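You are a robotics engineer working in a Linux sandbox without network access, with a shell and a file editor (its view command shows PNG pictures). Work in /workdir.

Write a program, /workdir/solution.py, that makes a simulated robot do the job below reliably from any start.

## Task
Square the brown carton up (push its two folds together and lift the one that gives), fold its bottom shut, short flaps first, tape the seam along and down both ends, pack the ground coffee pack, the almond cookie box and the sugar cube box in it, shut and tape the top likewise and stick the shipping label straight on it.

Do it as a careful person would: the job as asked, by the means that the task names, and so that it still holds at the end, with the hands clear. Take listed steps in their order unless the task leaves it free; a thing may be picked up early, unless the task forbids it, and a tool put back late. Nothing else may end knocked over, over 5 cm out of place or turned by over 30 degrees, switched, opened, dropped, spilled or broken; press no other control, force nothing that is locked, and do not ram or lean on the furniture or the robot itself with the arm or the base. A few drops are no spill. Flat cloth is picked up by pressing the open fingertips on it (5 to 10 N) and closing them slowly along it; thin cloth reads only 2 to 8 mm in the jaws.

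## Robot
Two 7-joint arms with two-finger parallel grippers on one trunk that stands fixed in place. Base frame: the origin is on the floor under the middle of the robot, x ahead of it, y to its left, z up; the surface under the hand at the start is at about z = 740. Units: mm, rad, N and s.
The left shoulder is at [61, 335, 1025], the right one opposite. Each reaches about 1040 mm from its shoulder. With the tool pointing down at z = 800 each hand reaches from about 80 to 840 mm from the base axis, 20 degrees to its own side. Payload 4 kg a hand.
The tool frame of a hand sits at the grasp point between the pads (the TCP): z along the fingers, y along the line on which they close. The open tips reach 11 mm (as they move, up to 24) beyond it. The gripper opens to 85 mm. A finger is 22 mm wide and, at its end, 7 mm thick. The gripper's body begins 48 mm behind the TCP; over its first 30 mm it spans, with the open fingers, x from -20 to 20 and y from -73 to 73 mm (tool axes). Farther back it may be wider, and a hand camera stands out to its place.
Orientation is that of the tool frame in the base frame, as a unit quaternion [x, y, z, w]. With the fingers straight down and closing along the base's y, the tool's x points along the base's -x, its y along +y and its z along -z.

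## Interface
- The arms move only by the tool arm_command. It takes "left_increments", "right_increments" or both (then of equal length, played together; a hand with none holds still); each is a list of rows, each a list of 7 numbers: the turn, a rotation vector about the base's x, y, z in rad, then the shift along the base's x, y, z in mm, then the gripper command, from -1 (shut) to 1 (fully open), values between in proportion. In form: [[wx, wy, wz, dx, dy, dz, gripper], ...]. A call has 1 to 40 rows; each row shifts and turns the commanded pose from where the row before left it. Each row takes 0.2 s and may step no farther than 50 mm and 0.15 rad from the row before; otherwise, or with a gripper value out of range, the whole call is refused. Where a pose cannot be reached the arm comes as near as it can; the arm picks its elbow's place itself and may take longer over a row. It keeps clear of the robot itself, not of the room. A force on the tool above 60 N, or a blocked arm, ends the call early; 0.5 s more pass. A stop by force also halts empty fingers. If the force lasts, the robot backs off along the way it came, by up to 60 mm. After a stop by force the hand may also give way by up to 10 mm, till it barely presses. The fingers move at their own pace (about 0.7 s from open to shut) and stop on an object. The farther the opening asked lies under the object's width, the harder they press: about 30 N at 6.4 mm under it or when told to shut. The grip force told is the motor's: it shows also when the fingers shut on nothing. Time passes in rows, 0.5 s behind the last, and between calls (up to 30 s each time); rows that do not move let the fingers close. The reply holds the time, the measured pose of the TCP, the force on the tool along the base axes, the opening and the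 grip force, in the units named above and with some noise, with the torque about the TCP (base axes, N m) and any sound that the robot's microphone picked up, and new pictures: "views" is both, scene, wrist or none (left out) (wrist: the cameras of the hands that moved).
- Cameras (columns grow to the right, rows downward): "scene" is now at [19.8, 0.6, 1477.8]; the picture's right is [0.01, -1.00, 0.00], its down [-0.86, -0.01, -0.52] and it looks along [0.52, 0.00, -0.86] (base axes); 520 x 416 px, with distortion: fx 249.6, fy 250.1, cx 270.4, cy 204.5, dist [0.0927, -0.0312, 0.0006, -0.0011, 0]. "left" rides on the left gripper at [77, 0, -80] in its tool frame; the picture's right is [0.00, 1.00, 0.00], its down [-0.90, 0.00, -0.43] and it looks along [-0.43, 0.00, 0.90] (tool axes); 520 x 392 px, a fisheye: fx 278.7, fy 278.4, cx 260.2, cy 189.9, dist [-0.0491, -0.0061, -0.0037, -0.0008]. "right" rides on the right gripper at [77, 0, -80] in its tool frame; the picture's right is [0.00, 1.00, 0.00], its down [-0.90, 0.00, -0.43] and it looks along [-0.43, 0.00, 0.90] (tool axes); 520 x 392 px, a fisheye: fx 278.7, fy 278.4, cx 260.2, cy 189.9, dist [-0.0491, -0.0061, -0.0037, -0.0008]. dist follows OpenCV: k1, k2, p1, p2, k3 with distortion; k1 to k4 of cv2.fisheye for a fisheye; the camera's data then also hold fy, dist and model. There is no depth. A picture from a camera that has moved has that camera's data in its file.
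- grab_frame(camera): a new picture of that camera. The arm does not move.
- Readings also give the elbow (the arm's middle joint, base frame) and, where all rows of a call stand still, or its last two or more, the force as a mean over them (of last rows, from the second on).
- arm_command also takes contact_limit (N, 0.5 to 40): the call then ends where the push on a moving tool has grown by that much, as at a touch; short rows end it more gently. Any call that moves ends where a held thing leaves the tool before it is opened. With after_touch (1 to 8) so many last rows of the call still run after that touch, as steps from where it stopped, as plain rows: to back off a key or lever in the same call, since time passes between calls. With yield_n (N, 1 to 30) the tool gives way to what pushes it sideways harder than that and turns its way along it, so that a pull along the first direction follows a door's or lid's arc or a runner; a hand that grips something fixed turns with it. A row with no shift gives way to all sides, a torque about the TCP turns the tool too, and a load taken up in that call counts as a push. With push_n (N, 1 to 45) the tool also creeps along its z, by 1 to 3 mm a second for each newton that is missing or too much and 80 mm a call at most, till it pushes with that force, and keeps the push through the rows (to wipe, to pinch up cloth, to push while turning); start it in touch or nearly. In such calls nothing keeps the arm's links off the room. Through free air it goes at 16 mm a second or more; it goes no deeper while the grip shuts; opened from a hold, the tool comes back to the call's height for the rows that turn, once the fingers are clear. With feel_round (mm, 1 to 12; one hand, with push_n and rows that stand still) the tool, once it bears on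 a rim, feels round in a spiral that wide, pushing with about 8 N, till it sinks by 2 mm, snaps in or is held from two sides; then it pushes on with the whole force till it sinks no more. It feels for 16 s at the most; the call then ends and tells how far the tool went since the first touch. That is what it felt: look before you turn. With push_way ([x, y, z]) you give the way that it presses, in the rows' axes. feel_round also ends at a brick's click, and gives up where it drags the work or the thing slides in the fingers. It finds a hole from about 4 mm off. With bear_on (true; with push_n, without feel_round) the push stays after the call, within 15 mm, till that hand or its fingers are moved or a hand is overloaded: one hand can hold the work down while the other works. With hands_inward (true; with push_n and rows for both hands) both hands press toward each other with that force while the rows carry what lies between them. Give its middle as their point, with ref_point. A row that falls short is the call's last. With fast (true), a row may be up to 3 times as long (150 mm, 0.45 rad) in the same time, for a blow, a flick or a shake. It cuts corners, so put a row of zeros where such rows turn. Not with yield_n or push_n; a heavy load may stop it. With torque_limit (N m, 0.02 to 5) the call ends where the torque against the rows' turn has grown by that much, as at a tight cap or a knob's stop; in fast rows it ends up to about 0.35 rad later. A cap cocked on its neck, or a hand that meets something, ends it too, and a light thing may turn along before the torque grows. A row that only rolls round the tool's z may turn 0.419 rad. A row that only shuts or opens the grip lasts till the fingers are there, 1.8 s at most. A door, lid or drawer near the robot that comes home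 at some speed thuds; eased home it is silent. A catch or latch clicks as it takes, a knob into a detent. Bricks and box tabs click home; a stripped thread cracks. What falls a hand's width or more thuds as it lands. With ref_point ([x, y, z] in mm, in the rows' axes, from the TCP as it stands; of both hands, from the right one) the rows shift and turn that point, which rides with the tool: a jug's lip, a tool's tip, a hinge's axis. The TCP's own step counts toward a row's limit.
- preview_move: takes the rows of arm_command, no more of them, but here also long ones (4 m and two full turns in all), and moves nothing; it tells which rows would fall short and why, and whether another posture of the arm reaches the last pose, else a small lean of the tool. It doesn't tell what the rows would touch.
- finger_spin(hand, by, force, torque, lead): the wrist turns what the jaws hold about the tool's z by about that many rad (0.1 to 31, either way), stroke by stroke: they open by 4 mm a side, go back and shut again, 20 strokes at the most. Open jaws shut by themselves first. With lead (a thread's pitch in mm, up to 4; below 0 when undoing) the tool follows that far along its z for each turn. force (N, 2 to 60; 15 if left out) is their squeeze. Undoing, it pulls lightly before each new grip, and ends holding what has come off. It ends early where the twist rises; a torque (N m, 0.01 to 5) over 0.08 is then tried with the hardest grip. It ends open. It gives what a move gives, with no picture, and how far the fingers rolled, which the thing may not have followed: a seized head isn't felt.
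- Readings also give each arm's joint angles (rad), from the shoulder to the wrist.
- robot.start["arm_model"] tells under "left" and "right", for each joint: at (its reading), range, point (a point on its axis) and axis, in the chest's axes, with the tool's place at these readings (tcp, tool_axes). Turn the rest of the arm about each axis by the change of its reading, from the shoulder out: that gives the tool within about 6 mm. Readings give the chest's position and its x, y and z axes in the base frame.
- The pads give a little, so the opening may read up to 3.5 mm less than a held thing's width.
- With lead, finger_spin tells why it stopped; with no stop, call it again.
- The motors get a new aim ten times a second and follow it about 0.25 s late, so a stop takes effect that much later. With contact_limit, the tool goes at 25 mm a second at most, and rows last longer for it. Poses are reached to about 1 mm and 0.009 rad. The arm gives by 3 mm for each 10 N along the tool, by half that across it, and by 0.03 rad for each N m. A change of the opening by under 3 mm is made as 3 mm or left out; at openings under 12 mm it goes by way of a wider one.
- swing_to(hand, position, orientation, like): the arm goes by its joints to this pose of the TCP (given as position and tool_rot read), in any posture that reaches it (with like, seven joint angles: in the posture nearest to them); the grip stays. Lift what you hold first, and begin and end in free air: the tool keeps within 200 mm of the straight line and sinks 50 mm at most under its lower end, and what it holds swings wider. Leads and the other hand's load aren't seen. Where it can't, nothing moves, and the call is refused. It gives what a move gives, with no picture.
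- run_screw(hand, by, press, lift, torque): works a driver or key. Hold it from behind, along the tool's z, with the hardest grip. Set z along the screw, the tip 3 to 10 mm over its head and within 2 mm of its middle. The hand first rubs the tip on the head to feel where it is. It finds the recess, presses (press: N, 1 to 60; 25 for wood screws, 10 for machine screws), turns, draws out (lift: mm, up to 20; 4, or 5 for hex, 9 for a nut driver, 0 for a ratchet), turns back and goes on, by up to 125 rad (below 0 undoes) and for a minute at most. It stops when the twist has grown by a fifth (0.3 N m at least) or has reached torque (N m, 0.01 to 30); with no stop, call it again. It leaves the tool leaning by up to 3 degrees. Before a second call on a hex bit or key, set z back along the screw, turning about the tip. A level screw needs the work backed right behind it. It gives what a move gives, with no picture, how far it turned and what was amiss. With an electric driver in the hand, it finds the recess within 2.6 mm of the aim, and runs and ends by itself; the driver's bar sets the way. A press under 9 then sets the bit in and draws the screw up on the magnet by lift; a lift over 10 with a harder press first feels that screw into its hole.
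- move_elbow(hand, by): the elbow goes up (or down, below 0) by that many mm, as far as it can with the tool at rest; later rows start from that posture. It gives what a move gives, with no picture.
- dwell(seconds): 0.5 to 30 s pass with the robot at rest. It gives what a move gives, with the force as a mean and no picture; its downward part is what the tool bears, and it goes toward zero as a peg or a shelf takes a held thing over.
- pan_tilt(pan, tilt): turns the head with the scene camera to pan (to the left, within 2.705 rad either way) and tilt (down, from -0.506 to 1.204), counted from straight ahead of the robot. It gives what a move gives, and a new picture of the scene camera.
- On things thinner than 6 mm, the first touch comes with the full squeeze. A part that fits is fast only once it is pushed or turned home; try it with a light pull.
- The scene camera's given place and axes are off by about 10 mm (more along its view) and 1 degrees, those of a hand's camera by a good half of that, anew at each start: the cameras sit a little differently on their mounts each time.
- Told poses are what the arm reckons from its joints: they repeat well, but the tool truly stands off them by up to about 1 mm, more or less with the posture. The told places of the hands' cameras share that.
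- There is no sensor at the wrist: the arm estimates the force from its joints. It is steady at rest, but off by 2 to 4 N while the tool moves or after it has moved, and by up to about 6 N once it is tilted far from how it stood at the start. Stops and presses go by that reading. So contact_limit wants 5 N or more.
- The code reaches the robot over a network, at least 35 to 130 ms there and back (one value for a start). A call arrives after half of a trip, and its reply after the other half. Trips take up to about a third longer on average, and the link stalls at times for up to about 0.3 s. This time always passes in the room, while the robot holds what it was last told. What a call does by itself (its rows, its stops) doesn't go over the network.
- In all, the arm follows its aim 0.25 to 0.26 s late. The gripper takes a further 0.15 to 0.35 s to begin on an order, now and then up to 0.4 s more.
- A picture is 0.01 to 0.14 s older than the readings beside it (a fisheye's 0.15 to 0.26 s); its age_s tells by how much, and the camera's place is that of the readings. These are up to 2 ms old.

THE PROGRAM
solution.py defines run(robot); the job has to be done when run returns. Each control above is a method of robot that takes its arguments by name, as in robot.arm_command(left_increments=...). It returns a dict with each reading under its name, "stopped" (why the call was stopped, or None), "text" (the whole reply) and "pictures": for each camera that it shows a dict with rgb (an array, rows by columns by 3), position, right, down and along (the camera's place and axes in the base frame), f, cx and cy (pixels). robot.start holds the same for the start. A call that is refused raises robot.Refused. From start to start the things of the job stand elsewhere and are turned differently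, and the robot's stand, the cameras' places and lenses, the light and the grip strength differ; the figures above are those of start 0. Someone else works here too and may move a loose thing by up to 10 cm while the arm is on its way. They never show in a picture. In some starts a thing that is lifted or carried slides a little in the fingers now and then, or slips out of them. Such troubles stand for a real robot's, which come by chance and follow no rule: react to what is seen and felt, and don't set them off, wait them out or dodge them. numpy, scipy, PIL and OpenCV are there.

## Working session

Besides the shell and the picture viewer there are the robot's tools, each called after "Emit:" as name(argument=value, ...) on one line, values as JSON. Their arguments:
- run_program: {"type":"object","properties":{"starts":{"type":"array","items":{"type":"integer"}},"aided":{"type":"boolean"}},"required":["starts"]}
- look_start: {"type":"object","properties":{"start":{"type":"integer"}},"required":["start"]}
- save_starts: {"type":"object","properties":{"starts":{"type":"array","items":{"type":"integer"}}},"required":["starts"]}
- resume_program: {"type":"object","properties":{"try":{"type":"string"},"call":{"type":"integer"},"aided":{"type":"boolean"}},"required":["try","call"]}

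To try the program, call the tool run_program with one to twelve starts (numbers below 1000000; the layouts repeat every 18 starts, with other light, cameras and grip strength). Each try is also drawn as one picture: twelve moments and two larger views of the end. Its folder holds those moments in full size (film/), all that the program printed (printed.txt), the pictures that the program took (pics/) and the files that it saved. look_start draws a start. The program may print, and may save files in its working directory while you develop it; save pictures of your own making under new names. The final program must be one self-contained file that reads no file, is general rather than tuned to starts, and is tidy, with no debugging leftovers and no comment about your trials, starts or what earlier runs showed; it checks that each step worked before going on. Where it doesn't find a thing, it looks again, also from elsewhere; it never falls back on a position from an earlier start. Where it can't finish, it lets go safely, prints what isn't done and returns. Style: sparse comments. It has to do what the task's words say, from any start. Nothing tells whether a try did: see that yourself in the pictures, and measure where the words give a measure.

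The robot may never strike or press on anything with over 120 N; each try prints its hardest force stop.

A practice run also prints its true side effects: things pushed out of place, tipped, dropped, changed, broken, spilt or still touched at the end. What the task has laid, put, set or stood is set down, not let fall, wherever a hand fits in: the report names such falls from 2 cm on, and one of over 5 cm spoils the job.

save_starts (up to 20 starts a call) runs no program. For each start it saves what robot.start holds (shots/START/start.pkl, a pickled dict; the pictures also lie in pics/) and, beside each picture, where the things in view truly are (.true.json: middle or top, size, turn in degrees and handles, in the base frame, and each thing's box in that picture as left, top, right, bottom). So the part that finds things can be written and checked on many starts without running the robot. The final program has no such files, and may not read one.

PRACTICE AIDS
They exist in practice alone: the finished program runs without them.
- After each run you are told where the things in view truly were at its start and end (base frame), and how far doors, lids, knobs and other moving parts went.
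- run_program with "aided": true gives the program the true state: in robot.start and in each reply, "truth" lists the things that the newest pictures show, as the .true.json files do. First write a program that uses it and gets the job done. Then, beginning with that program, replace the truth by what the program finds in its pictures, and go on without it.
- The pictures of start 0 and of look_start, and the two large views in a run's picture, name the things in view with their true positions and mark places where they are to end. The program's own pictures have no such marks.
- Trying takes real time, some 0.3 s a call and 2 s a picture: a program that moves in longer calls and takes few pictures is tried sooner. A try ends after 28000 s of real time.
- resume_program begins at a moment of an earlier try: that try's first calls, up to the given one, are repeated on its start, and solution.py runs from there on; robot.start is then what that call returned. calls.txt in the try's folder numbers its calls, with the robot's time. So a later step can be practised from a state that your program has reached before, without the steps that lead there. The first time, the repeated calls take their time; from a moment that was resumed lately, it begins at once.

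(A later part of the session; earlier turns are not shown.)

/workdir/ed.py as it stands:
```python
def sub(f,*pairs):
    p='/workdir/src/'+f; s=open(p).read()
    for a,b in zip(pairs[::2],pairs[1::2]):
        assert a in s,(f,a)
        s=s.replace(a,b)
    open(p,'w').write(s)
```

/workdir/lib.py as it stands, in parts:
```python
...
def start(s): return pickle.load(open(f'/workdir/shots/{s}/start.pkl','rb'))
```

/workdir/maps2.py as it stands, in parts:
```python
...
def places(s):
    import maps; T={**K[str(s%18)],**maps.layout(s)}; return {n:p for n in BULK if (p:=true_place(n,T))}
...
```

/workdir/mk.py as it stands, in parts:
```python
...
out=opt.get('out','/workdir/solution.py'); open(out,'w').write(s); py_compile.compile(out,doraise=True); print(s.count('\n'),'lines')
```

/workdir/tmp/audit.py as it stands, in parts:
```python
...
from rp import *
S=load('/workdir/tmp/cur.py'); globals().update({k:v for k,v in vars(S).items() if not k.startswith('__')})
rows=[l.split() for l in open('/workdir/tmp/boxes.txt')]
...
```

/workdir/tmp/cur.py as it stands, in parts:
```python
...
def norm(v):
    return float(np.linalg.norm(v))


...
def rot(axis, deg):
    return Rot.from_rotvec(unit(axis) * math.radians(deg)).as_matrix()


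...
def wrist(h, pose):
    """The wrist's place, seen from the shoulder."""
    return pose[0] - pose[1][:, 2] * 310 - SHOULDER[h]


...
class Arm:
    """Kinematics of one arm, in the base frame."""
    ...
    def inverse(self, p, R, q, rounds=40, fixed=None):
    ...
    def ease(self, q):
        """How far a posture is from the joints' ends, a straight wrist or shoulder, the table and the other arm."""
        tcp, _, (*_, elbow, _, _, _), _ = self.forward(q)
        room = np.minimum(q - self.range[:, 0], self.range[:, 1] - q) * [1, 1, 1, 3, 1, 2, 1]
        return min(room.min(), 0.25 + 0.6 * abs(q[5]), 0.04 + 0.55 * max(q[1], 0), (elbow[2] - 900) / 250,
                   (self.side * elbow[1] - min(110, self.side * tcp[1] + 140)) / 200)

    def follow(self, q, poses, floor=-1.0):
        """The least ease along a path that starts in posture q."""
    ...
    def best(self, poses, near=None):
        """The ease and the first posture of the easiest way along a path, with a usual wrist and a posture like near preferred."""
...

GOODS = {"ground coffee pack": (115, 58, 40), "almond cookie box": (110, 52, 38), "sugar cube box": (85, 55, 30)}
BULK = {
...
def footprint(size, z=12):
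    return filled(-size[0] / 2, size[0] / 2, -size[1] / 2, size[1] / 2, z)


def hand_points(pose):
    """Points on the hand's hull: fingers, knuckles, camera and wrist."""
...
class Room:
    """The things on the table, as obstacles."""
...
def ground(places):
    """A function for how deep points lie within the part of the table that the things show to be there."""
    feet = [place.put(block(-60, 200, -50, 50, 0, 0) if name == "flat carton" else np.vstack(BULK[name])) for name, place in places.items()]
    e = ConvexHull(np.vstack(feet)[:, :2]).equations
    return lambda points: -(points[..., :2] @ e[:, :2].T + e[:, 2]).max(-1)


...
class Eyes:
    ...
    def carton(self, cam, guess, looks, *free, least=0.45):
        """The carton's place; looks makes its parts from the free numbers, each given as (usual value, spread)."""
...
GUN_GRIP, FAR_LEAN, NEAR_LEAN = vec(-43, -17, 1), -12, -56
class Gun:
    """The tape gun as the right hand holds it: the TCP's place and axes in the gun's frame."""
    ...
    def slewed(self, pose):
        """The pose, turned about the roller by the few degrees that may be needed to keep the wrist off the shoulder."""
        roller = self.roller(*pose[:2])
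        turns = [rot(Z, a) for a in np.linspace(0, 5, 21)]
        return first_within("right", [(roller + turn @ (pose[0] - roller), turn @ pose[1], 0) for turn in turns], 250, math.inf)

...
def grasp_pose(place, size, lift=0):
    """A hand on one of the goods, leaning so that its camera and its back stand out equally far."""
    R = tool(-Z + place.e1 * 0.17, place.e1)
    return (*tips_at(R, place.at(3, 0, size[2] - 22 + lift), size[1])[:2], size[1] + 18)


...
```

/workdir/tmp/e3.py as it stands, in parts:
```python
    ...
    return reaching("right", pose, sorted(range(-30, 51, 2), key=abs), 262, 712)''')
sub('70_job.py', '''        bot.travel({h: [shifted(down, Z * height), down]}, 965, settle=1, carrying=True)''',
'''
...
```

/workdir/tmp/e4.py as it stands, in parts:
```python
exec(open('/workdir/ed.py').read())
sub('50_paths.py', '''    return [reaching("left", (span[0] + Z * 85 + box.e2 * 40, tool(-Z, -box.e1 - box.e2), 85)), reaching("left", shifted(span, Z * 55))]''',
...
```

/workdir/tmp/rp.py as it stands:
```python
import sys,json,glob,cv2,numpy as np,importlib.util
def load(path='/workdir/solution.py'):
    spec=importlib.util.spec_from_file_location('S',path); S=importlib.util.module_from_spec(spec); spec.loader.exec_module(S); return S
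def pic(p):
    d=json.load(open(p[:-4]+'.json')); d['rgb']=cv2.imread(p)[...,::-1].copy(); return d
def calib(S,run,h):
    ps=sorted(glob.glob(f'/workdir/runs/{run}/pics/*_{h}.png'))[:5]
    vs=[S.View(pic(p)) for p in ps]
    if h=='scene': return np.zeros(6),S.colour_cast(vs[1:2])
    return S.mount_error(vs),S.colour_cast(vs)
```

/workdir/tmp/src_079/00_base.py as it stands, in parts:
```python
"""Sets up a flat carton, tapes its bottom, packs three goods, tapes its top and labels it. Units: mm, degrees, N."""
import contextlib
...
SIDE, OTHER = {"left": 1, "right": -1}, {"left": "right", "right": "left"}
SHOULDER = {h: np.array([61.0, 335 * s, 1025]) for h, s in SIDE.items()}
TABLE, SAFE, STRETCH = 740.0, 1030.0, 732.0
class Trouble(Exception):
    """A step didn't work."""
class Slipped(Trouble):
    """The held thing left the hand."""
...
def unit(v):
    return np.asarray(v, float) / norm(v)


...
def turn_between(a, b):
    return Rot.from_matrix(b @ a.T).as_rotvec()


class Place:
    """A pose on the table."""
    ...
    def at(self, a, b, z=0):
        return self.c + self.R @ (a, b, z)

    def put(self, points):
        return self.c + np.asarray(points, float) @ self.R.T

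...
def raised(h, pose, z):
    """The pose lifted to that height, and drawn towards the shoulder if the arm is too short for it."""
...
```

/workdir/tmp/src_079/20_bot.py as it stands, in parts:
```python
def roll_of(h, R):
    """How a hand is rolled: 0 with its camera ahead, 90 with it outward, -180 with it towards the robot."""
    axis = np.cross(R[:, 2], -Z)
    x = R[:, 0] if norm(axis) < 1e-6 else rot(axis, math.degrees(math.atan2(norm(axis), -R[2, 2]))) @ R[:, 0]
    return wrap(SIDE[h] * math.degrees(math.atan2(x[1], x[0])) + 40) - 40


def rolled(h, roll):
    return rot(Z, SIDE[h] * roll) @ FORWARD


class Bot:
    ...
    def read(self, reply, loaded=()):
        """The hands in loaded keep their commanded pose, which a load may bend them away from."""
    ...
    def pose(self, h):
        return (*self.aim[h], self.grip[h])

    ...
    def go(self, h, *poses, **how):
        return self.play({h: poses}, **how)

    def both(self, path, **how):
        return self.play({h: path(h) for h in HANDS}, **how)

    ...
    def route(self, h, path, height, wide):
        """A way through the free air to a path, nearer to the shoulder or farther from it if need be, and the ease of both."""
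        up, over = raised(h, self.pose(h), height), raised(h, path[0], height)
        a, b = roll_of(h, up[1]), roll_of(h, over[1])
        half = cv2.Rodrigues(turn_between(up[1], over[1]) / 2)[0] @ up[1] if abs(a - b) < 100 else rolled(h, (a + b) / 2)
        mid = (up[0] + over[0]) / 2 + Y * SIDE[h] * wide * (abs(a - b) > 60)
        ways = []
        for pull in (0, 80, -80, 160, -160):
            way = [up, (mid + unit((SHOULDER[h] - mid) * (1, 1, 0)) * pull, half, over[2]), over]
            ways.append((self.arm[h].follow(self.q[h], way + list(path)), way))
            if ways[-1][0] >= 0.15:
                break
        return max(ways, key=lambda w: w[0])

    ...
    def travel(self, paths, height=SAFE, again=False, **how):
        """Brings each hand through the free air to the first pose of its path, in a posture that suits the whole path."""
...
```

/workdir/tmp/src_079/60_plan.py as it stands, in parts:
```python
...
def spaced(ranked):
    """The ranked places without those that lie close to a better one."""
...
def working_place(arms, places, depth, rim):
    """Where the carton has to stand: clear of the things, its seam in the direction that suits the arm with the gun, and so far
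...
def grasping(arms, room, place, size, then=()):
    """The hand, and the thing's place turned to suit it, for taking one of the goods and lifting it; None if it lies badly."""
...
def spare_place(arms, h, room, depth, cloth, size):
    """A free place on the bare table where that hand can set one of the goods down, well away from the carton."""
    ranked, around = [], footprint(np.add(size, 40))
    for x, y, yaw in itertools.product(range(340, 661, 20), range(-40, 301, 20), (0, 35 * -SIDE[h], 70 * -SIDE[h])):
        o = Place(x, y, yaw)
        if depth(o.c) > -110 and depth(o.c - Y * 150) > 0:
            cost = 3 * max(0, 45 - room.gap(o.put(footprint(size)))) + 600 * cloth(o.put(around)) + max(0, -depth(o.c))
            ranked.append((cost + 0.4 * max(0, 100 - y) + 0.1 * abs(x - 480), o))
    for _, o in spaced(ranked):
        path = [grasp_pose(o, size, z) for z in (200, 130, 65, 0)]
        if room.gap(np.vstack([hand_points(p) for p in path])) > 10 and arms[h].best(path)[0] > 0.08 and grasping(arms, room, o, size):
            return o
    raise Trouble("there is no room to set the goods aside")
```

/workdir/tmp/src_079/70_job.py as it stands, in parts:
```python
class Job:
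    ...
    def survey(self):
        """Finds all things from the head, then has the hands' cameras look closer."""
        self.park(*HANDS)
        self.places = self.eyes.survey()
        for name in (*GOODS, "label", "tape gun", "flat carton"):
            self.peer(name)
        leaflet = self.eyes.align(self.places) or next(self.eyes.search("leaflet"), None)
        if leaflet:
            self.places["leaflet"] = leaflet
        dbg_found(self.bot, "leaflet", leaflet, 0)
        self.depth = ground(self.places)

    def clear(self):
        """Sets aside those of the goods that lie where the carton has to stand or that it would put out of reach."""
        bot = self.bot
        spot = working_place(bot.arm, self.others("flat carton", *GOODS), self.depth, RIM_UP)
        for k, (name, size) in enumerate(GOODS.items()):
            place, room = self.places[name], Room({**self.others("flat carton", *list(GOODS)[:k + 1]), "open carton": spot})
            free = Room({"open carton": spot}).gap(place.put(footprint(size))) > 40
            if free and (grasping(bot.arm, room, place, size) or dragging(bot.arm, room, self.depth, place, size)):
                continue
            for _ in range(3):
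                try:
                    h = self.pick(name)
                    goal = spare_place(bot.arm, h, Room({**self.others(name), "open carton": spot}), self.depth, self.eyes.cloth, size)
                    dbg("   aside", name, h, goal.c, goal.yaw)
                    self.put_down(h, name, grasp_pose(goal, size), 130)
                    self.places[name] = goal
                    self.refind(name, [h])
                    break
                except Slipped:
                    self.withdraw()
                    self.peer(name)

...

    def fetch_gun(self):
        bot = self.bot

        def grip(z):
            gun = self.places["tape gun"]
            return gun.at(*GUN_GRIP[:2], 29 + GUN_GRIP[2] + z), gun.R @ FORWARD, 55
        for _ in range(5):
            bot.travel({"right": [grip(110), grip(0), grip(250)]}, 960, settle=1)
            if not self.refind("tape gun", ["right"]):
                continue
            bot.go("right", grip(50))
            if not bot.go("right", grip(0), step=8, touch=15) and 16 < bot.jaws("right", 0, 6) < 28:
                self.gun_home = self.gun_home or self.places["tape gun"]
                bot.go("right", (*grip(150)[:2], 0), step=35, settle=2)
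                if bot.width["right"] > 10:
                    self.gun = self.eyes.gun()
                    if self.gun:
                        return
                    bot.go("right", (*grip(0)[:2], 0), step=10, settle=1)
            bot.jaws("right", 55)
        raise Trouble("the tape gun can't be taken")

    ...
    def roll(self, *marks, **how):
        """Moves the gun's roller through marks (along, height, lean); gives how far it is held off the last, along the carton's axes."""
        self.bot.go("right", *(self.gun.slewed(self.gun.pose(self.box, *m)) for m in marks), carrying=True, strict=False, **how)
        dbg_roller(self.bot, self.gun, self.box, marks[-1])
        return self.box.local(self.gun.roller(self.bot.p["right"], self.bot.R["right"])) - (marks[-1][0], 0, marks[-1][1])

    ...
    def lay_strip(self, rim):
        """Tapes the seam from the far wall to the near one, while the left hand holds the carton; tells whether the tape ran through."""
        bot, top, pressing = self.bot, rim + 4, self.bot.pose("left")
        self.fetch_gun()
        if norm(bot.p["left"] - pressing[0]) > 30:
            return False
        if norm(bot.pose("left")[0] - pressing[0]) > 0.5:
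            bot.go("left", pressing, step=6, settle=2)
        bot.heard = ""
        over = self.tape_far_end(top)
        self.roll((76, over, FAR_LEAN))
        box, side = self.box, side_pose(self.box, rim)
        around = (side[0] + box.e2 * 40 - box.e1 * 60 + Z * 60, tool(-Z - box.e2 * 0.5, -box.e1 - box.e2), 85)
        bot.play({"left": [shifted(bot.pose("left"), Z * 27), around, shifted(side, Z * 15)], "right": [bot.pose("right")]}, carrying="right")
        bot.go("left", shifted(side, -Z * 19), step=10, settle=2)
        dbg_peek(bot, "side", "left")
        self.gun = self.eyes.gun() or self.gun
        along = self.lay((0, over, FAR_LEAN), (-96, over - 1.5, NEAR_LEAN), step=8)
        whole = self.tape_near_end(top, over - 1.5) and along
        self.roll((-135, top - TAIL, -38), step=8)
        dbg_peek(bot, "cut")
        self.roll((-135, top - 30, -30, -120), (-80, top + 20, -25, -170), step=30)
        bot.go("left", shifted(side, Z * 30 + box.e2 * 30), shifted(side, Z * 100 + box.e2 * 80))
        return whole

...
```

View /workdir/tmp/m.png

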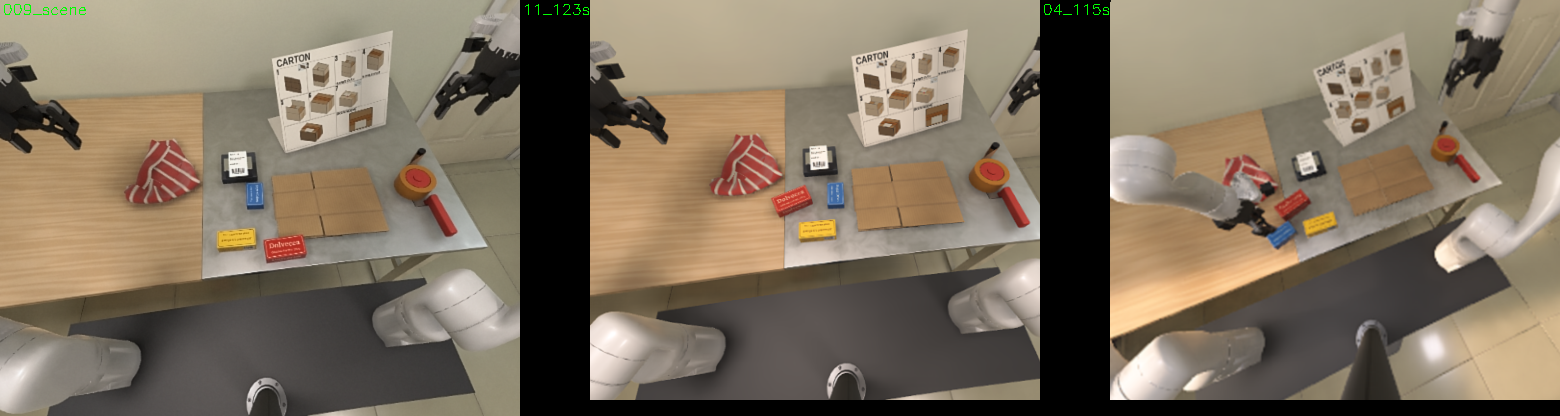

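```bash
cd /workdir && cat > tmp/e5.py <<'EOF'
exec(open('/workdir/ed.py').read())
sub('60_plan.py', '''    """A free place on the bare table where that hand can set one of the goods down, well away from the carton."""
    ranked, around = [], footprint(np.add(size, 40))
    for x, y, yaw in itertools.product(range(340, 661, 20), range(-40, 301, 20), (0, 35 * -SIDE[h], 70 * -SIDE[h])):
        o = Place(x, y, yaw)
        if depth(o.c) > -110 and depth(o.c - Y * 150) > 0:
            cost = 3 * max(0, 45 - room.gap(o.put(footprint(size)))) + 600 * cloth(o.put(around)) + max(0, -depth(o.c))
            ranked.append((cost + 0.4 * max(0, 100 - y) + 0.1 * abs(x - 480), o))
    for _, o in spaced(ranked):
        path = [grasp_pose(o, size, z) for z in (200, 130, 65, 0)]
        if room.gap(np.vstack([hand_points(p) for p in path])) > 10 and arms[h].best(path)[0] > 0.08 and grasping(arms, room, o, size):
            return o
    raise Trouble("there is no room to set the goods aside")''',
'''    """A free place on the bare table where that hand can set one of the goods down, well away from the carton, or None."""
    ranked, around = [], footprint(np.add(size, 40))
    for x, y, yaw in itertools.product(range(320, 661, 20), range(-40, 381, 20), (0, 35 * -SIDE[h], 70 * -SIDE[h])):
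        o = Place(x, y, yaw)
        gap = room.gap(o.put(footprint(size)))
        if gap > 8 and max(depth(o.c - Y * left) for left in (0, 100, 200, 300)) > 15:
            cost = 3 * max(0, 45 - gap) + 600 * cloth(o.put(around)) + max(0, -depth(o.c))
            ranked.append((cost + 0.4 * max(0, 100 - y) + 0.1 * abs(x - 480), o))
    for _, o in spaced(ranked):
        path = [grasp_pose(o, size, z) for z in (200, 130, 65, 0)]
        if room.gap(np.vstack([hand_points(p) for p in path])) > 10 and arms[h].best(path)[0] > 0.08 and grasping(arms, room, o, size):
            return o
    return None''')
sub('70_job.py', '''self.depth, self.eyes.cloth, size)
''', '''self.depth, self.eyes.cloth, size) or self.places[name]
''',
'''    def fetch_gun(self):
        bot = self.bot
''', '''    def fetch_gun(self, course):
        """Takes the gun, in a posture from which the arm goes on to the course without swinging it about."""
        bot = self.bot
''',
'''        for _ in range(5):
            bot.travel({"right": [grip(110), grip(0), grip(250)]}, 960, settle=1)
''', '''        for _ in range(5):
            paths = ([grip(110), grip(0), *way, *course] for way in crossings("right", grip(150), course[0], SAFE))
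            path = next((path for path in paths if bot.arm["right"].best(path)[0] > 0.06), [grip(110), grip(0), grip(250)])
            bot.travel({"right": path}, 960, settle=1)
''',
'''        self.fetch_gun()
''', '''        self.fetch_gun(Gun().course(self.box, top, FAR_LEAN))
''',
'''        self.bot.go("right", *(self.gun.slewed(''', '''        if self.bot.width["right"] < 10:
            raise Slipped("the tape gun slipped out")
        self.bot.go("right", *(self.gun.slewed(''')
sub('20_bot.py', '''        """A way through the free air to a path, nearer to the shoulder or farther from it if need be, and the ease of both."""
        up, over = raised(h, self.pose(h), height), raised(h, path[0], height)
        a, b = roll_of(h, up[1]), roll_of(h, over[1])
        half = cv2.Rodrigues(turn_between(up[1], over[1]) / 2)[0] @ up[1] if abs(a - b) < 100 else rolled(h, (a + b) / 2)
        mid = (up[0] + over[0]) / 2 + Y * SIDE[h] * wide * (abs(a - b) > 60)
        ways = []
        for pull in (0, 80, -80, 160, -160):
            way = [up, (mid + unit((SHOULDER[h] - mid) * (1, 1, 0)) * pull, half, over[2]), over]
''', '''        """A way through the free air to a path, and the ease of both."""
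        ways = []
        for way in crossings(h, self.pose(h), path[0], height, wide):
''')
open('/workdir/src/00_base.py','a').write('''

def crossings(h, start, end, height, wide=0):
    """Ways through the free air from one pose to over another: the straight one, then nearer to the shoulder and farther from it."""
    up, over = raised(h, start, height), raised(h, end, height)
    a, b = roll_of(h, up[1]), roll_of(h, over[1])
    half = cv2.Rodrigues(turn_between(up[1], over[1]) / 2)[0] @ up[1] if abs(a - b) < 100 else rolled(h, (a + b) / 2)
    mid = (up[0] + over[0]) / 2 + Y * SIDE[h] * wide * (abs(a - b) > 60)
    return [[up, (mid + unit((SHOULDER[h] - mid) * (1, 1, 0)) * pull, half, over[2]), over] for pull in (0, 80, -80, 160, -160)]
''')
EOF
python3 tmp/e5.py && python3 mk.py final out=tmp/cur.py && cat > tmp/t1.py <<'EOF'
import sys,pickle,time; sys.path.insert(0,'/workdir/tmp')
from rp import *
N=load('/workdir/tmp/cur.py'); O=load('/workdir/tmp/final_v4.py')
st=pickle.load(open('/workdir/shots/3/start.pkl','rb'))
for S in (O,N):
    arms={h:S.Arm(st,h) for h in S.HANDS}; P=S.Place
    pl={'flat carton':P(433,-181,-92),'ground coffee pack':P(281,-91,-88),'almond cookie box':P(325,45,88),'sugar cube box':P(475,-22,176),'label':P(567,22,-3),'tape gun':P(419,-553,1),'leaflet':P(620,-372,13)}
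    depth=S.ground(pl)
    spot=S.working_place(arms,{k:pl[k] for k in('label','tape gun','leaflet')},depth,106); print('spot',spot.c,spot.yaw)
    def cloth(p): return float(((p[:,0]>520)&(p[:,0]<740)&(p[:,1]>190)&(p[:,1]<400)).mean())
    for nm,cur in (('ground coffee pack',dict(pl)),('sugar cube box',{**pl,'ground coffee pack':P(439,121,-70)})):
        t=time.time()
        try:
            g=S.spare_place(arms,'left',S.Room({**{k:v for k,v in cur.items() if k!=nm},'open carton':spot}),depth,cloth,S.GOODS[nm]); print(nm,g.c,g.yaw,round(time.time()-t,1))
        except Exception as e: print(nm,repr(e))
S=N
import itertools
cases=[((532,-533,13),(495,-243,14)),((521,-566,7),(512,-257,13)),((624,-421,2),(548,-211,13)),((378,-360,0),(440,-185,15)),((425,-581,6),(520,-222,16)),((485,-419,26),(475,-175,27)),((456,-470,5),(470,-145,20)),((606,-509,-6),(529,-206,15)),((416,-548,-6),(475,-196,20)),((511,-591,1),(490,-218,18))]
for g,b in cases:
    gun,box=S.Place(*g),S.Place(*b); out=[]
    grip=lambda z:(gun.at(*S.GUN_GRIP[:2],30+z),gun.R@S.FORWARD,55)
    for top in (176,110):
        course=S.Gun().course(box,top,S.FAR_LEAN); t=time.time()
        r=[arms['right'].best([grip(110),grip(0),*w,*course]) for w in S.crossings('right',grip(150),course[0],S.SAFE)]
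        out.append(([round(float(x[0]),2) for x in r],None if r[0][1] is None else np.round(r[0][1][[2,4,6]],1).tolist(),round(time.time()-t,1)))
    print(g,b,out)
EOF
python3 tmp/t1.py
```

```text
2014 lines
spot [ 460. -140.  740.] 29.410139622076883
ground coffee pack [440. 120. 740.] -70.0 0.1
sugar cube box Trouble('there is no room to set the goods aside')
spot [ 460. -140.  740.] 29.410139622076883
ground coffee pack [440. 120. 740.] -70.0 0.1
sugar cube box [320. 180. 740.] -70.0 0.2
(532, -533, 13) (495, -243, 14) [([-1.0, -1.0, -1.0, 0.02, -1.0], None, 0.2), ([-1.0, -1.0, -1.0, 0.15, -1.0], None, 0.2)]
(521, -566, 7) (512, -257, 13) [([-1.0, -1.0, -1.0, -1.0, -1.0], None, 0.2), ([-1.0, -1.0, -1.0, 0.11, -1.0], None, 0.2)]
(624, -421, 2) (548, -211, 13) [([-1.0, -1.0, -1.0, 0.03, -1.0], None, 0.2), ([-1.0, -1.0, -1.0, 0.17, -1.0], None, 0.2)]
(378, -360, 0) (440, -185, 15) [([0.31, 0.31, 0.19, 0.31, -1.0], [-1.5, 0.9, -0.9], 0.2), ([0.31, 0.31, 0.31, 0.31, -1.0], [-1.5, 0.9, -0.9], 0.2)]
(425, -581, 6) (520, -222, 16) [([-1.0, -1.0, -1.0, 0.04, -1.0], None, 0.2), ([-1.0, 0.0, -1.0, 0.17, -1.0], None, 0.2)]
(485, -419, 26) (475, -175, 27) [([-1.0, -1.0, -1.0, -1.0, -1.0], None, 0.2), ([-1.0, -1.0, -1.0, 0.1, -1.0], None, 0.2)]
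(456, -470, 5) (470, -145, 20) [([-1.0, 0.25, -1.0, 0.45, -1.0], None, 0.2), ([0.12, 0.4, -1.0, 0.46, -1.0], [-1.5, 1.0, -0.5], 0.2)]
(606, -509, -6) (529, -206, 15) [([-1.0, -1.0, -1.0, 0.06, -1.0], None, 0.2), ([-1.0, -1.0, -1.0, 0.22, -1.0], None, 0.2)]
(416, -548, -6) (475, -196, 20) [([-1.0, 0.13, -1.0, 0.31, -1.0], None, 0.2), ([0.0, 0.28, -1.0, 0.43, -1.0], [-1.5, 1.0, -0.5], 0.2)]
(511, -591, 1) (490, -218, 18) [([-1.0, -1.0, -1.0, 0.06, -1.0], None, 0.2), ([-1.0, -1.0, -1.0, 0.18, -1.0], None, 0.2)]
```

```bash
cd /workdir && cat > tmp/t2.py <<'EOF'
import sys,pickle,time; sys.path.insert(0,'/workdir/tmp')
from rp import *
S=load('/workdir/tmp/cur.py')
st=pickle.load(open('/workdir/shots/3/start.pkl','rb'))
arm=S.Arm(st,'right'); print(np.round(arm.range,2).tolist())
cases=[((532,-533,13),(495,-243,14)),((521,-566,7),(512,-257,13)),((624,-421,2),(548,-211,13)),((485,-419,26),(475,-175,27)),((511,-591,1),(490,-218,18)),((378,-360,0),(440,-185,15))]
for g,b in cases:
    gun,box=S.Place(*g),S.Place(*b)
    grip=lambda z:(gun.at(*S.GUN_GRIP[:2],30+z),gun.R@S.FORWARD,55)
    for top in (176,110):
        course=S.Gun().course(box,top,S.FAR_LEAN)
        w=S.crossings('right',grip(150),course[0],S.SAFE)[0]
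        out=[]
        for dz in (0,-40):
          for pull in (80,160,200,240,320):
            mid=w[1][0]; m=(mid+S.unit((S.SHOULDER['right']-mid)*(1,1,0))*pull+S.Z*dz,*w[1][1:])
            out.append(round(float(arm.best([grip(110),grip(0),w[0],m,w[2],*course])[0]),2))
        print(g,b,top,out,'course',round(float(arm.best(course)[0]),2),'over',np.round(w[2][0]),'wrist',[round(S.norm(S.wrist('right',p))) for p in w])
gun,box=S.Place(*cases[0][0]),S.Place(*cases[0][1]); course=S.Gun().course(box,176,S.FAR_LEAN)
w=S.crossings('right',grip(150),course[0],S.SAFE)[3]
for q3 in (-0.6,-1.2,-1.5):
    q,ok=arm.inverse(*w[0][:2],[-0.1,0.7,q3,1.7,0,1.1,0],60,fixed=2)
    for a,b_ in zip(w,w[1:]+course[:3]):
        for k in (0,.33,.66):
            p=a[0]+(b_[0]-a[0])*k; R=cv2.Rodrigues(S.turn_between(a[1],b_[1])*k)[0]@a[1]
            q,ok=arm.inverse(p,R,q,20); print(ok,np.round(q,2),round(float(arm.ease(q)),2),round(S.norm(S.wrist('right',(p,R)))))
    print()
EOF
python3 tmp/t2.py
```

```text
[[-3.05, 3.05], [-2.2, 2.2], [-3.05, 3.05], [0.03, 2.53], [-3.05, 3.05], [-2.04, 2.04], [-3.05, 3.05]]
(532, -533, 13) (495, -243, 14) 176 [-1.0, 0.02, 0.13, 0.21, 0.27, -1.0, 0.08, 0.19, 0.25, 0.28] course 0.32 over [ 604. -320. 1167.] wrist [580, 735, 695]
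(532, -533, 13) (495, -243, 14) 110 [-1.0, 0.15, 0.23, 0.28, 0.37, -1.0, 0.22, 0.31, 0.36, 0.37] course 0.34 over [ 604. -320. 1101.] wrist [580, 723, 685]
(521, -566, 7) (512, -257, 13) 176 [-1.0, -1.0, 0.07, 0.12, 0.11, -1.0, 0.02, 0.1, 0.12, 0.12] course 0.15 over [ 620. -336. 1167.] wrist [582, 740, 712]
(521, -566, 7) (512, -257, 13) 110 [-1.0, 0.11, 0.2, 0.23, 0.22, -1.0, 0.15, 0.22, 0.23, 0.23] course 0.2 over [ 620. -336. 1101.] wrist [582, 728, 702]
(624, -421, 2) (548, -211, 13) 176 [-1.0, 0.03, 0.08, 0.09, 0.1, -1.0, 0.07, 0.08, 0.09, 0.1] course 0.09 over [ 656. -290. 1167.] wrist [617, 759, 726]
(624, -421, 2) (548, -211, 13) 110 [-1.0, 0.17, 0.2, 0.2, 0.2, -1.0, 0.2, 0.2, 0.2, 0.2] course 0.19 over [ 656. -290. 1101.] wrist [617, 748, 716]
(485, -419, 26) (475, -175, 27) 176 [-1.0, -1.0, 0.01, 0.01, 0.0, -1.0, -1.0, 0.02, 0.01, 0.01] course 0.07 over [ 599. -225. 1167.] wrist [517, 708, 713]
(485, -419, 26) (475, -175, 27) 110 [-1.0, 0.1, 0.12, 0.12, 0.11, -1.0, 0.12, 0.13, 0.12, 0.12] course 0.15 over [ 599. -225. 1101.] wrist [517, 695, 703]
(511, -591, 1) (490, -218, 18) 176 [-1.0, 0.06, 0.13, 0.2, 0.23, -1.0, 0.14, 0.22, 0.24, 0.24] course 0.27 over [ 604. -287. 1167.] wrist [583, 726, 699]
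(511, -591, 1) (490, -218, 18) 110 [-1.0, 0.18, 0.24, 0.27, 0.33, 0.03, 0.26, 0.32, 0.34, 0.34] course 0.3 over [ 604. -287. 1101.] wrist [583, 713, 689]
(378, -360, 0) (440, -185, 15) 176 [0.31, 0.31, 0.31, 0.31, 0.31, 0.31, 0.31, 0.31, 0.31, 0.31] course 0.5 over [ 550. -260. 1167.] wrist [420, 597, 628]
(378, -360, 0) (440, -185, 15) 110 [0.31, 0.31, 0.31, 0.31, 0.31, 0.31, 0.31, 0.31, 0.31, 0.31] course 0.5 over [ 550. -260. 1101.] wrist [420, 582, 617]
True [-0.84  0.52 -0.6   1.31  0.29  1.4   0.48] 0.33 580
True [-0.8   0.57 -0.58  1.19  0.16  1.7   0.34] 0.35 607
True [-0.8   0.61 -0.57  1.15 -0.01  1.9   0.17] 0.29 614
True [-0.83  0.61 -0.55  1.24 -0.23  1.99 -0.  ] 0.1 596
False [-0.77  0.86 -0.69  0.97 -0.39  2.04 -0.4 ] 0.0 647
False [-0.72  1.08 -0.85  0.75 -0.53  2.04 -0.8 ] 0.0 680
True [-0.64  1.2  -0.87  0.63 -0.75  1.99 -1.07] 0.1 695
True [-0.64  1.2  -0.87  0.63 -0.75  1.99 -1.07] 0.1 695
True [-0.64  1.2  -0.87  0.63 -0.75  1.99 -1.07] 0.1 695

True [-1.08  0.72 -1.2   1.3   0.66  1.54  0.19] 0.44 580
True [-1.02  0.75 -1.16  1.18  0.47  1.78  0.06] 0.45 607
True [-1.    0.78 -1.14  1.14  0.26  1.93 -0.13] 0.23 614
True [-1.05  0.8  -1.13  1.23  0.    1.95 -0.33] 0.18 596
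False [-0.87  0.97 -1.04  0.96 -0.2   2.04 -0.59] 0.0 647
False [-0.75  1.12 -1.04  0.75 -0.41  2.04 -0.88] 0.0 680
True [-0.66  1.24 -1.04  0.62 -0.61  1.95 -1.12] 0.18 695
True [-0.66  1.24 -1.04  0.62 -0.61  1.95 -1.12] 0.18 695
True [-0.66  1.24 -1.04  0.62 -0.61  1.95 -1.12] 0.18 695

True [-1.12  0.88 -1.5   1.3   0.89  1.69  0.03] 0.52 580
True [-1.06  0.89 -1.46  1.17  0.67  1.88 -0.11] 0.32 607
True [-1.05  0.92 -1.44  1.14  0.42  1.98 -0.32] 0.12 614
True [-1.1   0.94 -1.43  1.23  0.15  1.96 -0.54] 0.16 596
True [-0.91  1.07 -1.31  0.96 -0.04  2.03 -0.75] 0.02 647
True [-0.78  1.19 -1.26  0.74 -0.25  2.03 -0.97] 0.03 680
True [-0.68  1.29 -1.25  0.62 -0.43  1.91 -1.18] 0.26 695
True [-0.68  1.29 -1.25  0.62 -0.43  1.91 -1.18] 0.26 695
True [-0.68  1.29 -1.25  0.62 -0.43  1.91 -1.18] 0.26 695
```

```bash
cd /workdir && cat > tmp/t3.py <<'EOF'
import sys,pickle,time; sys.path.insert(0,'/workdir/tmp')
from rp import *
S=load('/workdir/tmp/cur.py')
st=pickle.load(open('/workdir/shots/3/start.pkl','rb'))
arm=S.Arm(st,'right')
cases=[((532,-533,13),(495,-243,14)),((521,-566,7),(512,-257,13)),((624,-421,2),(548,-211,13)),((485,-419,26),(475,-175,27)),((511,-591,1),(490,-218,18)),((378,-360,0),(440,-185,15)),((606,-509,-6),(529,-206,15)),((416,-548,-6),(475,-196,20))]
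for g,b in cases:
    gun,box=S.Place(*g),S.Place(*b)
    grip=lambda z:(gun.at(*S.GUN_GRIP[:2],30+z),gun.R@S.FORWARD,55)
    for top in (176,110):
        course=S.Gun().course(box,top,S.FAR_LEAN)
        w=S.crossings('right',grip(150),course[0],S.SAFE)[0]
        out=[];hi=[]
        q,ok=arm.inverse(*grip(150)[:2],[-0.1,0.7,-0.2,1.7,0,1.1,0],60,fixed=2)
        for pull,lean in ((0,15),(0,25),(0,35),(0,45),(60,25),(60,35),(240,0)):
            mid=w[1][0]; m=(mid+S.unit((S.SHOULDER['right']-mid)*(1,1,0))*pull,S.rot(np.cross(mid-S.SHOULDER['right'],S.Z),lean)@w[1][1],0)
            out.append(round(float(arm.best([grip(110),grip(0),w[0],m,w[2],*course])[0]),2))
            hi.append(round(float(arm.follow(q,[w[0],m,w[2],*course])),2))
        print(g,top,out,'course',round(float(arm.best(course)[0]),2),'high elbow',hi)
EOF
python3 tmp/t3.py
```

```text
(532, -533, 13) 176 [-1.0, -1.0, -1.0, -1.0, -1.0, 0.04, 0.21] course 0.32 high elbow [-1.0, -1.0, -1.0, -1.0, -1.0, -1.0, -1.0]
(532, -533, 13) 110 [-1.0, -1.0, 0.05, 0.15, 0.12, 0.2, 0.28] course 0.34 high elbow [-1.0, -1.0, -1.0, -1.0, -1.0, -1.0, -1.0]
(521, -566, 7) 176 [-1.0, -1.0, -1.0, -1.0, -1.0, -1.0, 0.12] course 0.15 high elbow [-1.0, -1.0, -1.0, -1.0, -1.0, -1.0, -1.0]
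(521, -566, 7) 110 [-1.0, -1.0, -1.0, 0.03, 0.03, 0.08, 0.23] course 0.2 high elbow [-1.0, -1.0, -1.0, -1.0, -1.0, -1.0, -1.0]
(624, -421, 2) 176 [-1.0, -1.0, -1.0, -1.0, -1.0, -1.0, 0.09] course 0.09 high elbow [-1.0, -1.0, -1.0, -1.0, -1.0, -1.0, -1.0]
(624, -421, 2) 110 [-1.0, -1.0, 0.01, 0.1, 0.1, 0.17, 0.2] course 0.19 high elbow [-1.0, -1.0, -1.0, -1.0, -1.0, -1.0, -1.0]
(485, -419, 26) 176 [-1.0, -1.0, -1.0, -1.0, -1.0, -1.0, 0.01] course 0.07 high elbow [-1.0, -1.0, -1.0, -1.0, -1.0, -1.0, -1.0]
(485, -419, 26) 110 [-1.0, -1.0, -1.0, 0.03, 0.04, 0.08, 0.12] course 0.15 high elbow [-1.0, -1.0, -1.0, -1.0, -1.0, -1.0, -1.0]
(511, -591, 1) 176 [-1.0, -1.0, -1.0, -1.0, -1.0, 0.08, 0.2] course 0.27 high elbow [-1.0, -1.0, -1.0, -1.0, -1.0, -1.0, -1.0]
(511, -591, 1) 110 [-1.0, -1.0, 0.11, 0.18, 0.17, 0.21, 0.27] course 0.3 high elbow [-1.0, -1.0, -1.0, -1.0, -1.0, -1.0, -1.0]
(378, -360, 0) 176 [0.31, 0.31, 0.31, 0.31, 0.31, 0.31, 0.31] course 0.5 high elbow [-1.0, -1.0, -1.0, -1.0, -1.0, -1.0, -1.0]
(378, -360, 0) 110 [0.31, 0.31, 0.31, 0.31, 0.31, 0.31, 0.31] course 0.5 high elbow [0.02, 0.0, -1.0, -1.0, -1.0, -1.0, -1.0]
(606, -509, -6) 176 [-1.0, -1.0, -1.0, -1.0, -1.0, 0.05, 0.2] course 0.2 high elbow [-1.0, -1.0, -1.0, -1.0, -1.0, -1.0, -1.0]
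(606, -509, -6) 110 [-1.0, -1.0, 0.11, 0.18, 0.17, 0.24, 0.27] course 0.26 high elbow [-1.0, -1.0, -1.0, -1.0, -1.0, -1.0, -1.0]
(416, -548, -6) 176 [0.05, 0.18, 0.24, 0.29, 0.28, 0.32, 0.32] course 0.37 high elbow [-1.0, -1.0, -1.0, -1.0, -1.0, -1.0, -1.0]
(416, -548, -6) 110 [0.23, 0.3, 0.34, 0.34, 0.36, 0.34, 0.42] course 0.4 high elbow [-1.0, -1.0, -1.0, -1.0, -1.0, -1.0, -1.0]
```

```bash
cd /workdir && sed -i 's/for pull,lean in (.*):$/for pull,lean in ((120,25),(120,45),(160,0),(160,20),(160,35),(160,50),(200,25),(240,0)):/; s/\[-0.1,0.7,-0.2,1.7,0,1.1,0\]/[-0.1,0.7,-0.75,1.7,0,1.1,0]/' tmp/t3.py && python3 tmp/t3.py; grep -B3 -A12 "posture right" runs/078_start333/log.txt | grep -A16 -B4 "tape_far_end" | cut -c1-210 | head -24; grep -h "preview" runs/*/log.txt tmp/*.py 2>/dev/null | head -3 | cut -c1-300
```

```text
(532, -533, 13) 176 [0.12, 0.21, 0.02, 0.18, 0.23, 0.28, 0.25, 0.21] course 0.32 high elbow [-1.0, 0.03, -1.0, -1.0, 0.03, 0.09, 0.02, -1.0]
(532, -533, 13) 110 [0.23, 0.3, 0.15, 0.27, 0.31, 0.32, 0.3, 0.28] course 0.34 high elbow [0.08, 0.16, -1.0, 0.09, 0.15, 0.17, 0.14, 0.06]
(521, -566, 7) 176 [0.01, 0.08, -1.0, 0.07, 0.12, 0.14, 0.13, 0.12] course 0.15 high elbow [-1.0, -1.0, -1.0, -1.0, -1.0, -1.0, -1.0, -1.0]
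(521, -566, 7) 110 [0.17, 0.19, 0.11, 0.22, 0.21, 0.18, 0.24, 0.23] course 0.2 high elbow [0.0, 0.06, -1.0, 0.04, 0.05, 0.06, 0.04, 0.0]
(624, -421, 2) 176 [0.04, 0.05, 0.03, 0.07, 0.05, 0.06, 0.08, 0.09] course 0.09 high elbow [-1.0, -1.0, -1.0, -1.0, -1.0, -1.0, -1.0, -1.0]
(624, -421, 2) 110 [0.22, 0.22, 0.17, 0.21, 0.21, 0.22, 0.21, 0.2] course 0.19 high elbow [0.12, 0.12, 0.05, 0.11, 0.11, 0.11, 0.11, 0.09]
(485, -419, 26) 176 [-1.0, 0.04, -1.0, 0.02, 0.04, 0.05, 0.03, 0.01] course 0.07 high elbow [-1.0, -1.0, -1.0, -1.0, -1.0, -1.0, -1.0, -1.0]
(485, -419, 26) 110 [0.13, 0.16, 0.1, 0.14, 0.15, 0.15, 0.14, 0.12] course 0.15 high elbow [-1.0, -1.0, -1.0, -1.0, -1.0, -1.0, -1.0, -1.0]
(511, -591, 1) 176 [0.15, 0.22, 0.06, 0.2, 0.25, 0.27, 0.26, 0.2] course 0.27 high elbow [-1.0, 0.05, -1.0, 0.0, 0.06, 0.08, 0.05, -1.0]
(511, -591, 1) 110 [0.25, 0.29, 0.18, 0.28, 0.28, 0.28, 0.28, 0.27] course 0.3 high elbow [0.11, 0.15, 0.02, 0.12, 0.14, 0.15, 0.13, 0.08]
(378, -360, 0) 176 [0.31, 0.31, 0.31, 0.31, 0.31, 0.31, 0.31, 0.31] course 0.5 high elbow [0.04, 0.04, 0.04, 0.04, 0.04, 0.04, 0.04, 0.04]
(378, -360, 0) 110 [0.31, 0.31, 0.31, 0.31, 0.31, 0.31, 0.31, 0.31] course 0.5 high elbow [0.04, 0.04, 0.04, 0.04, 0.04, 0.04, 0.04, 0.04]
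(606, -509, -6) 176 [0.13, 0.17, 0.06, 0.16, 0.17, 0.17, 0.16, 0.2] course 0.2 high elbow [0.03, 0.07, -1.0, 0.06, 0.07, 0.06, 0.06, 0.03]
(606, -509, -6) 110 [0.29, 0.29, 0.22, 0.28, 0.29, 0.29, 0.28, 0.27] course 0.26 high elbow [0.17, 0.17, 0.09, 0.16, 0.17, 0.16, 0.16, 0.13]
(416, -548, -6) 176 [0.36, 0.37, 0.31, 0.34, 0.35, 0.36, 0.33, 0.32] course 0.37 high elbow [0.13, 0.08, 0.04, 0.12, 0.09, 0.04, 0.09, 0.08]
(416, -548, -6) 110 [0.42, 0.37, 0.43, 0.43, 0.43, 0.4, 0.42, 0.42] course 0.4 high elbow [0.21, 0.11, 0.17, 0.2, 0.11, 0.04, 0.12, 0.17]
   gun droop -0.0 q 0.87 [-43.3 -17.1   1.9] TRUE -0.7 [-42.5 -17.4   1.4]
#98 lay_strip:2042 t=222 |l 498,-230,924 F-3,0,23 w88 |r 584,-480,921 F-1,-0,-5 w22
        q 0.87,1.08,-0.54,0.58,0.70,1.48,1.83 e303,52,1227 g5 | -0.43,0.68,-0.28,1.32,0.19,1.17,0.59 e297,-446,1352 g36
   posture right -1.00 -> 0.33 [-0.62  1.37 -1.5   0.48 -0.2   1.85 -1.29]
#99 tape_far_end:2015 t=224 |l 498,-230,924 F-3,0,23 w88 |r 584,-479,1091 F-2,0,-4 w22
        q 0.87,1.08,-0.54,0.58,0.70,1.48,1.83 e303,52,1227 g5 | -0.40,0.61,-0.28,0.90,0.16,1.66,0.64 e277,-428,1372 g36
   REFUSED
#101 tape_far_end:2015 t=228 |l 498,-230,924 F-3,0,23 w88 |r 429,-510,1100 F-2,-0,-4 w22
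        q 0.87,1.08,-0.54,0.58,0.70,1.48,1.83 e303,52,1227 g6 | -1.26,0.58,-1.44,1.38,0.57,1.66,-0.10 e120,-549,1379 g36
   REFUSED
#103 tape_far_end:2015 t=231 |l 498,-230,924 F-3,0,23 w88 |r 652,-309,1165 F0,-1,-7 w22
        q 0.87,1.08,-0.54,0.58,0.70,1.48,1.83 e303,52,1227 g5 | -0.58,1.31,-1.15,0.44,-0.50,1.91,-1.21 e393,-561,1139 g35
#104 tape_far_end:2015 t=232 |l 498,-230,924 F-3,0,23 w88 |r 651,-309,1166 F-0,1,-6 w22
        q 0.87,1.08,-0.54,0.58,0.70,1.48,1.83 e303,52,1227 g5 | -0.59,1.31,-1.16,0.45,-0.50,1.91,-1.20 e392,-562,1140 g35
#105 tape_far_end:2016 t=234 |l 498,-230,924 F-3,0,23 w88 |r 674,-205,1057 F0,2,-6 w22
        q 0.87,1.08,-0.54,0.58,0.70,1.48,1.83 e303,52,1227 g5 | -0.53,1.40,-1.10,0.72,-0.47,1.62,-1.19 e412,-547,1102 g35
```

```bash
cd /workdir && ls src tmp | head -150 && wc -l src/* solution.py
```

```text
src:
00_base.py
05_dbg.py
10_arm.py
20_bot.py
30_shapes.py
40_cam.py
42_looks.py
44_eyes.py
45_truth.py
50_paths.py
60_plan.py
70_job.py

tmp:
__pycache__
a.png
audit.py
b.png
b1.py
b256.py
base.py
boxes.txt
c.png
c1.py
c2.py
c256.py
cal1.py
cal2.py
camrows.npy
casts.py
casts2.py
chk.py
cl1.py
cloth.py
cmp.py
cur.py
e1.py
e2.py
e3.py
e4.py
e5.py
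ev.py
exp.py
f.py
f1.py
f2.py
f3.py
final_v1.py
final_v2.py
final_v3.py
final_v4.py
fits_box.pkl
fits_flat.pkl
g0
g1
g1.py
g2.py
g232.py
g232b.py
g3.py
g4.py
g5.py
g6.py
g7.py
goods.py
gs.py
gunshape.py
h1.py
k1
k1.py
k2
keep.py
known.json
leaf.json
log.txt
m.png
m1.png
m2.png
m3.png
mock0
mock1
mock10
mock11
mock12
mock13
mock14
mock15
mock16
mock17
mock2
mock22
mock3
mock4
mock5
mock6
mock7
mock8
mock9
mounts.pkl
moves.py
near.py
o1
o1.py
o2
o2.py
o3.py
offs.py
p0
p1
p_sol_a
p_sol_dev
plans.py
pr.py
proj.py
q4.py
r0.txt
r1.txt
regr.py
rp.py
s.py
s1.py
s2.py
s3.py
s4.py
seen.jsonl
setups.pkl
sh.py
slide1.py
sol_a.py
sol_dev.py
sol_mock.py
sol_old.py
solution_aided_032.py
src_044
src_046
src_048
src_053
src_062
src_069
src_075
src_076
src_079
src_before_eyes
stretch.py
sw.py
t1.py
t2.py
t3.py
tab.py
   159 src/00_base.py
   216 src/05_dbg.py
    85 src/10_arm.py
   154 src/20_bot.py
    65 src/30_shapes.py
   153 src/40_cam.py
   151 src/42_looks.py
   142 src/44_eyes.py
    61 src/45_truth.py
   233 src/50_paths.py
   164 src/60_plan.py
   767 src/70_job.py
  2004 solution.py
  4354 total
```

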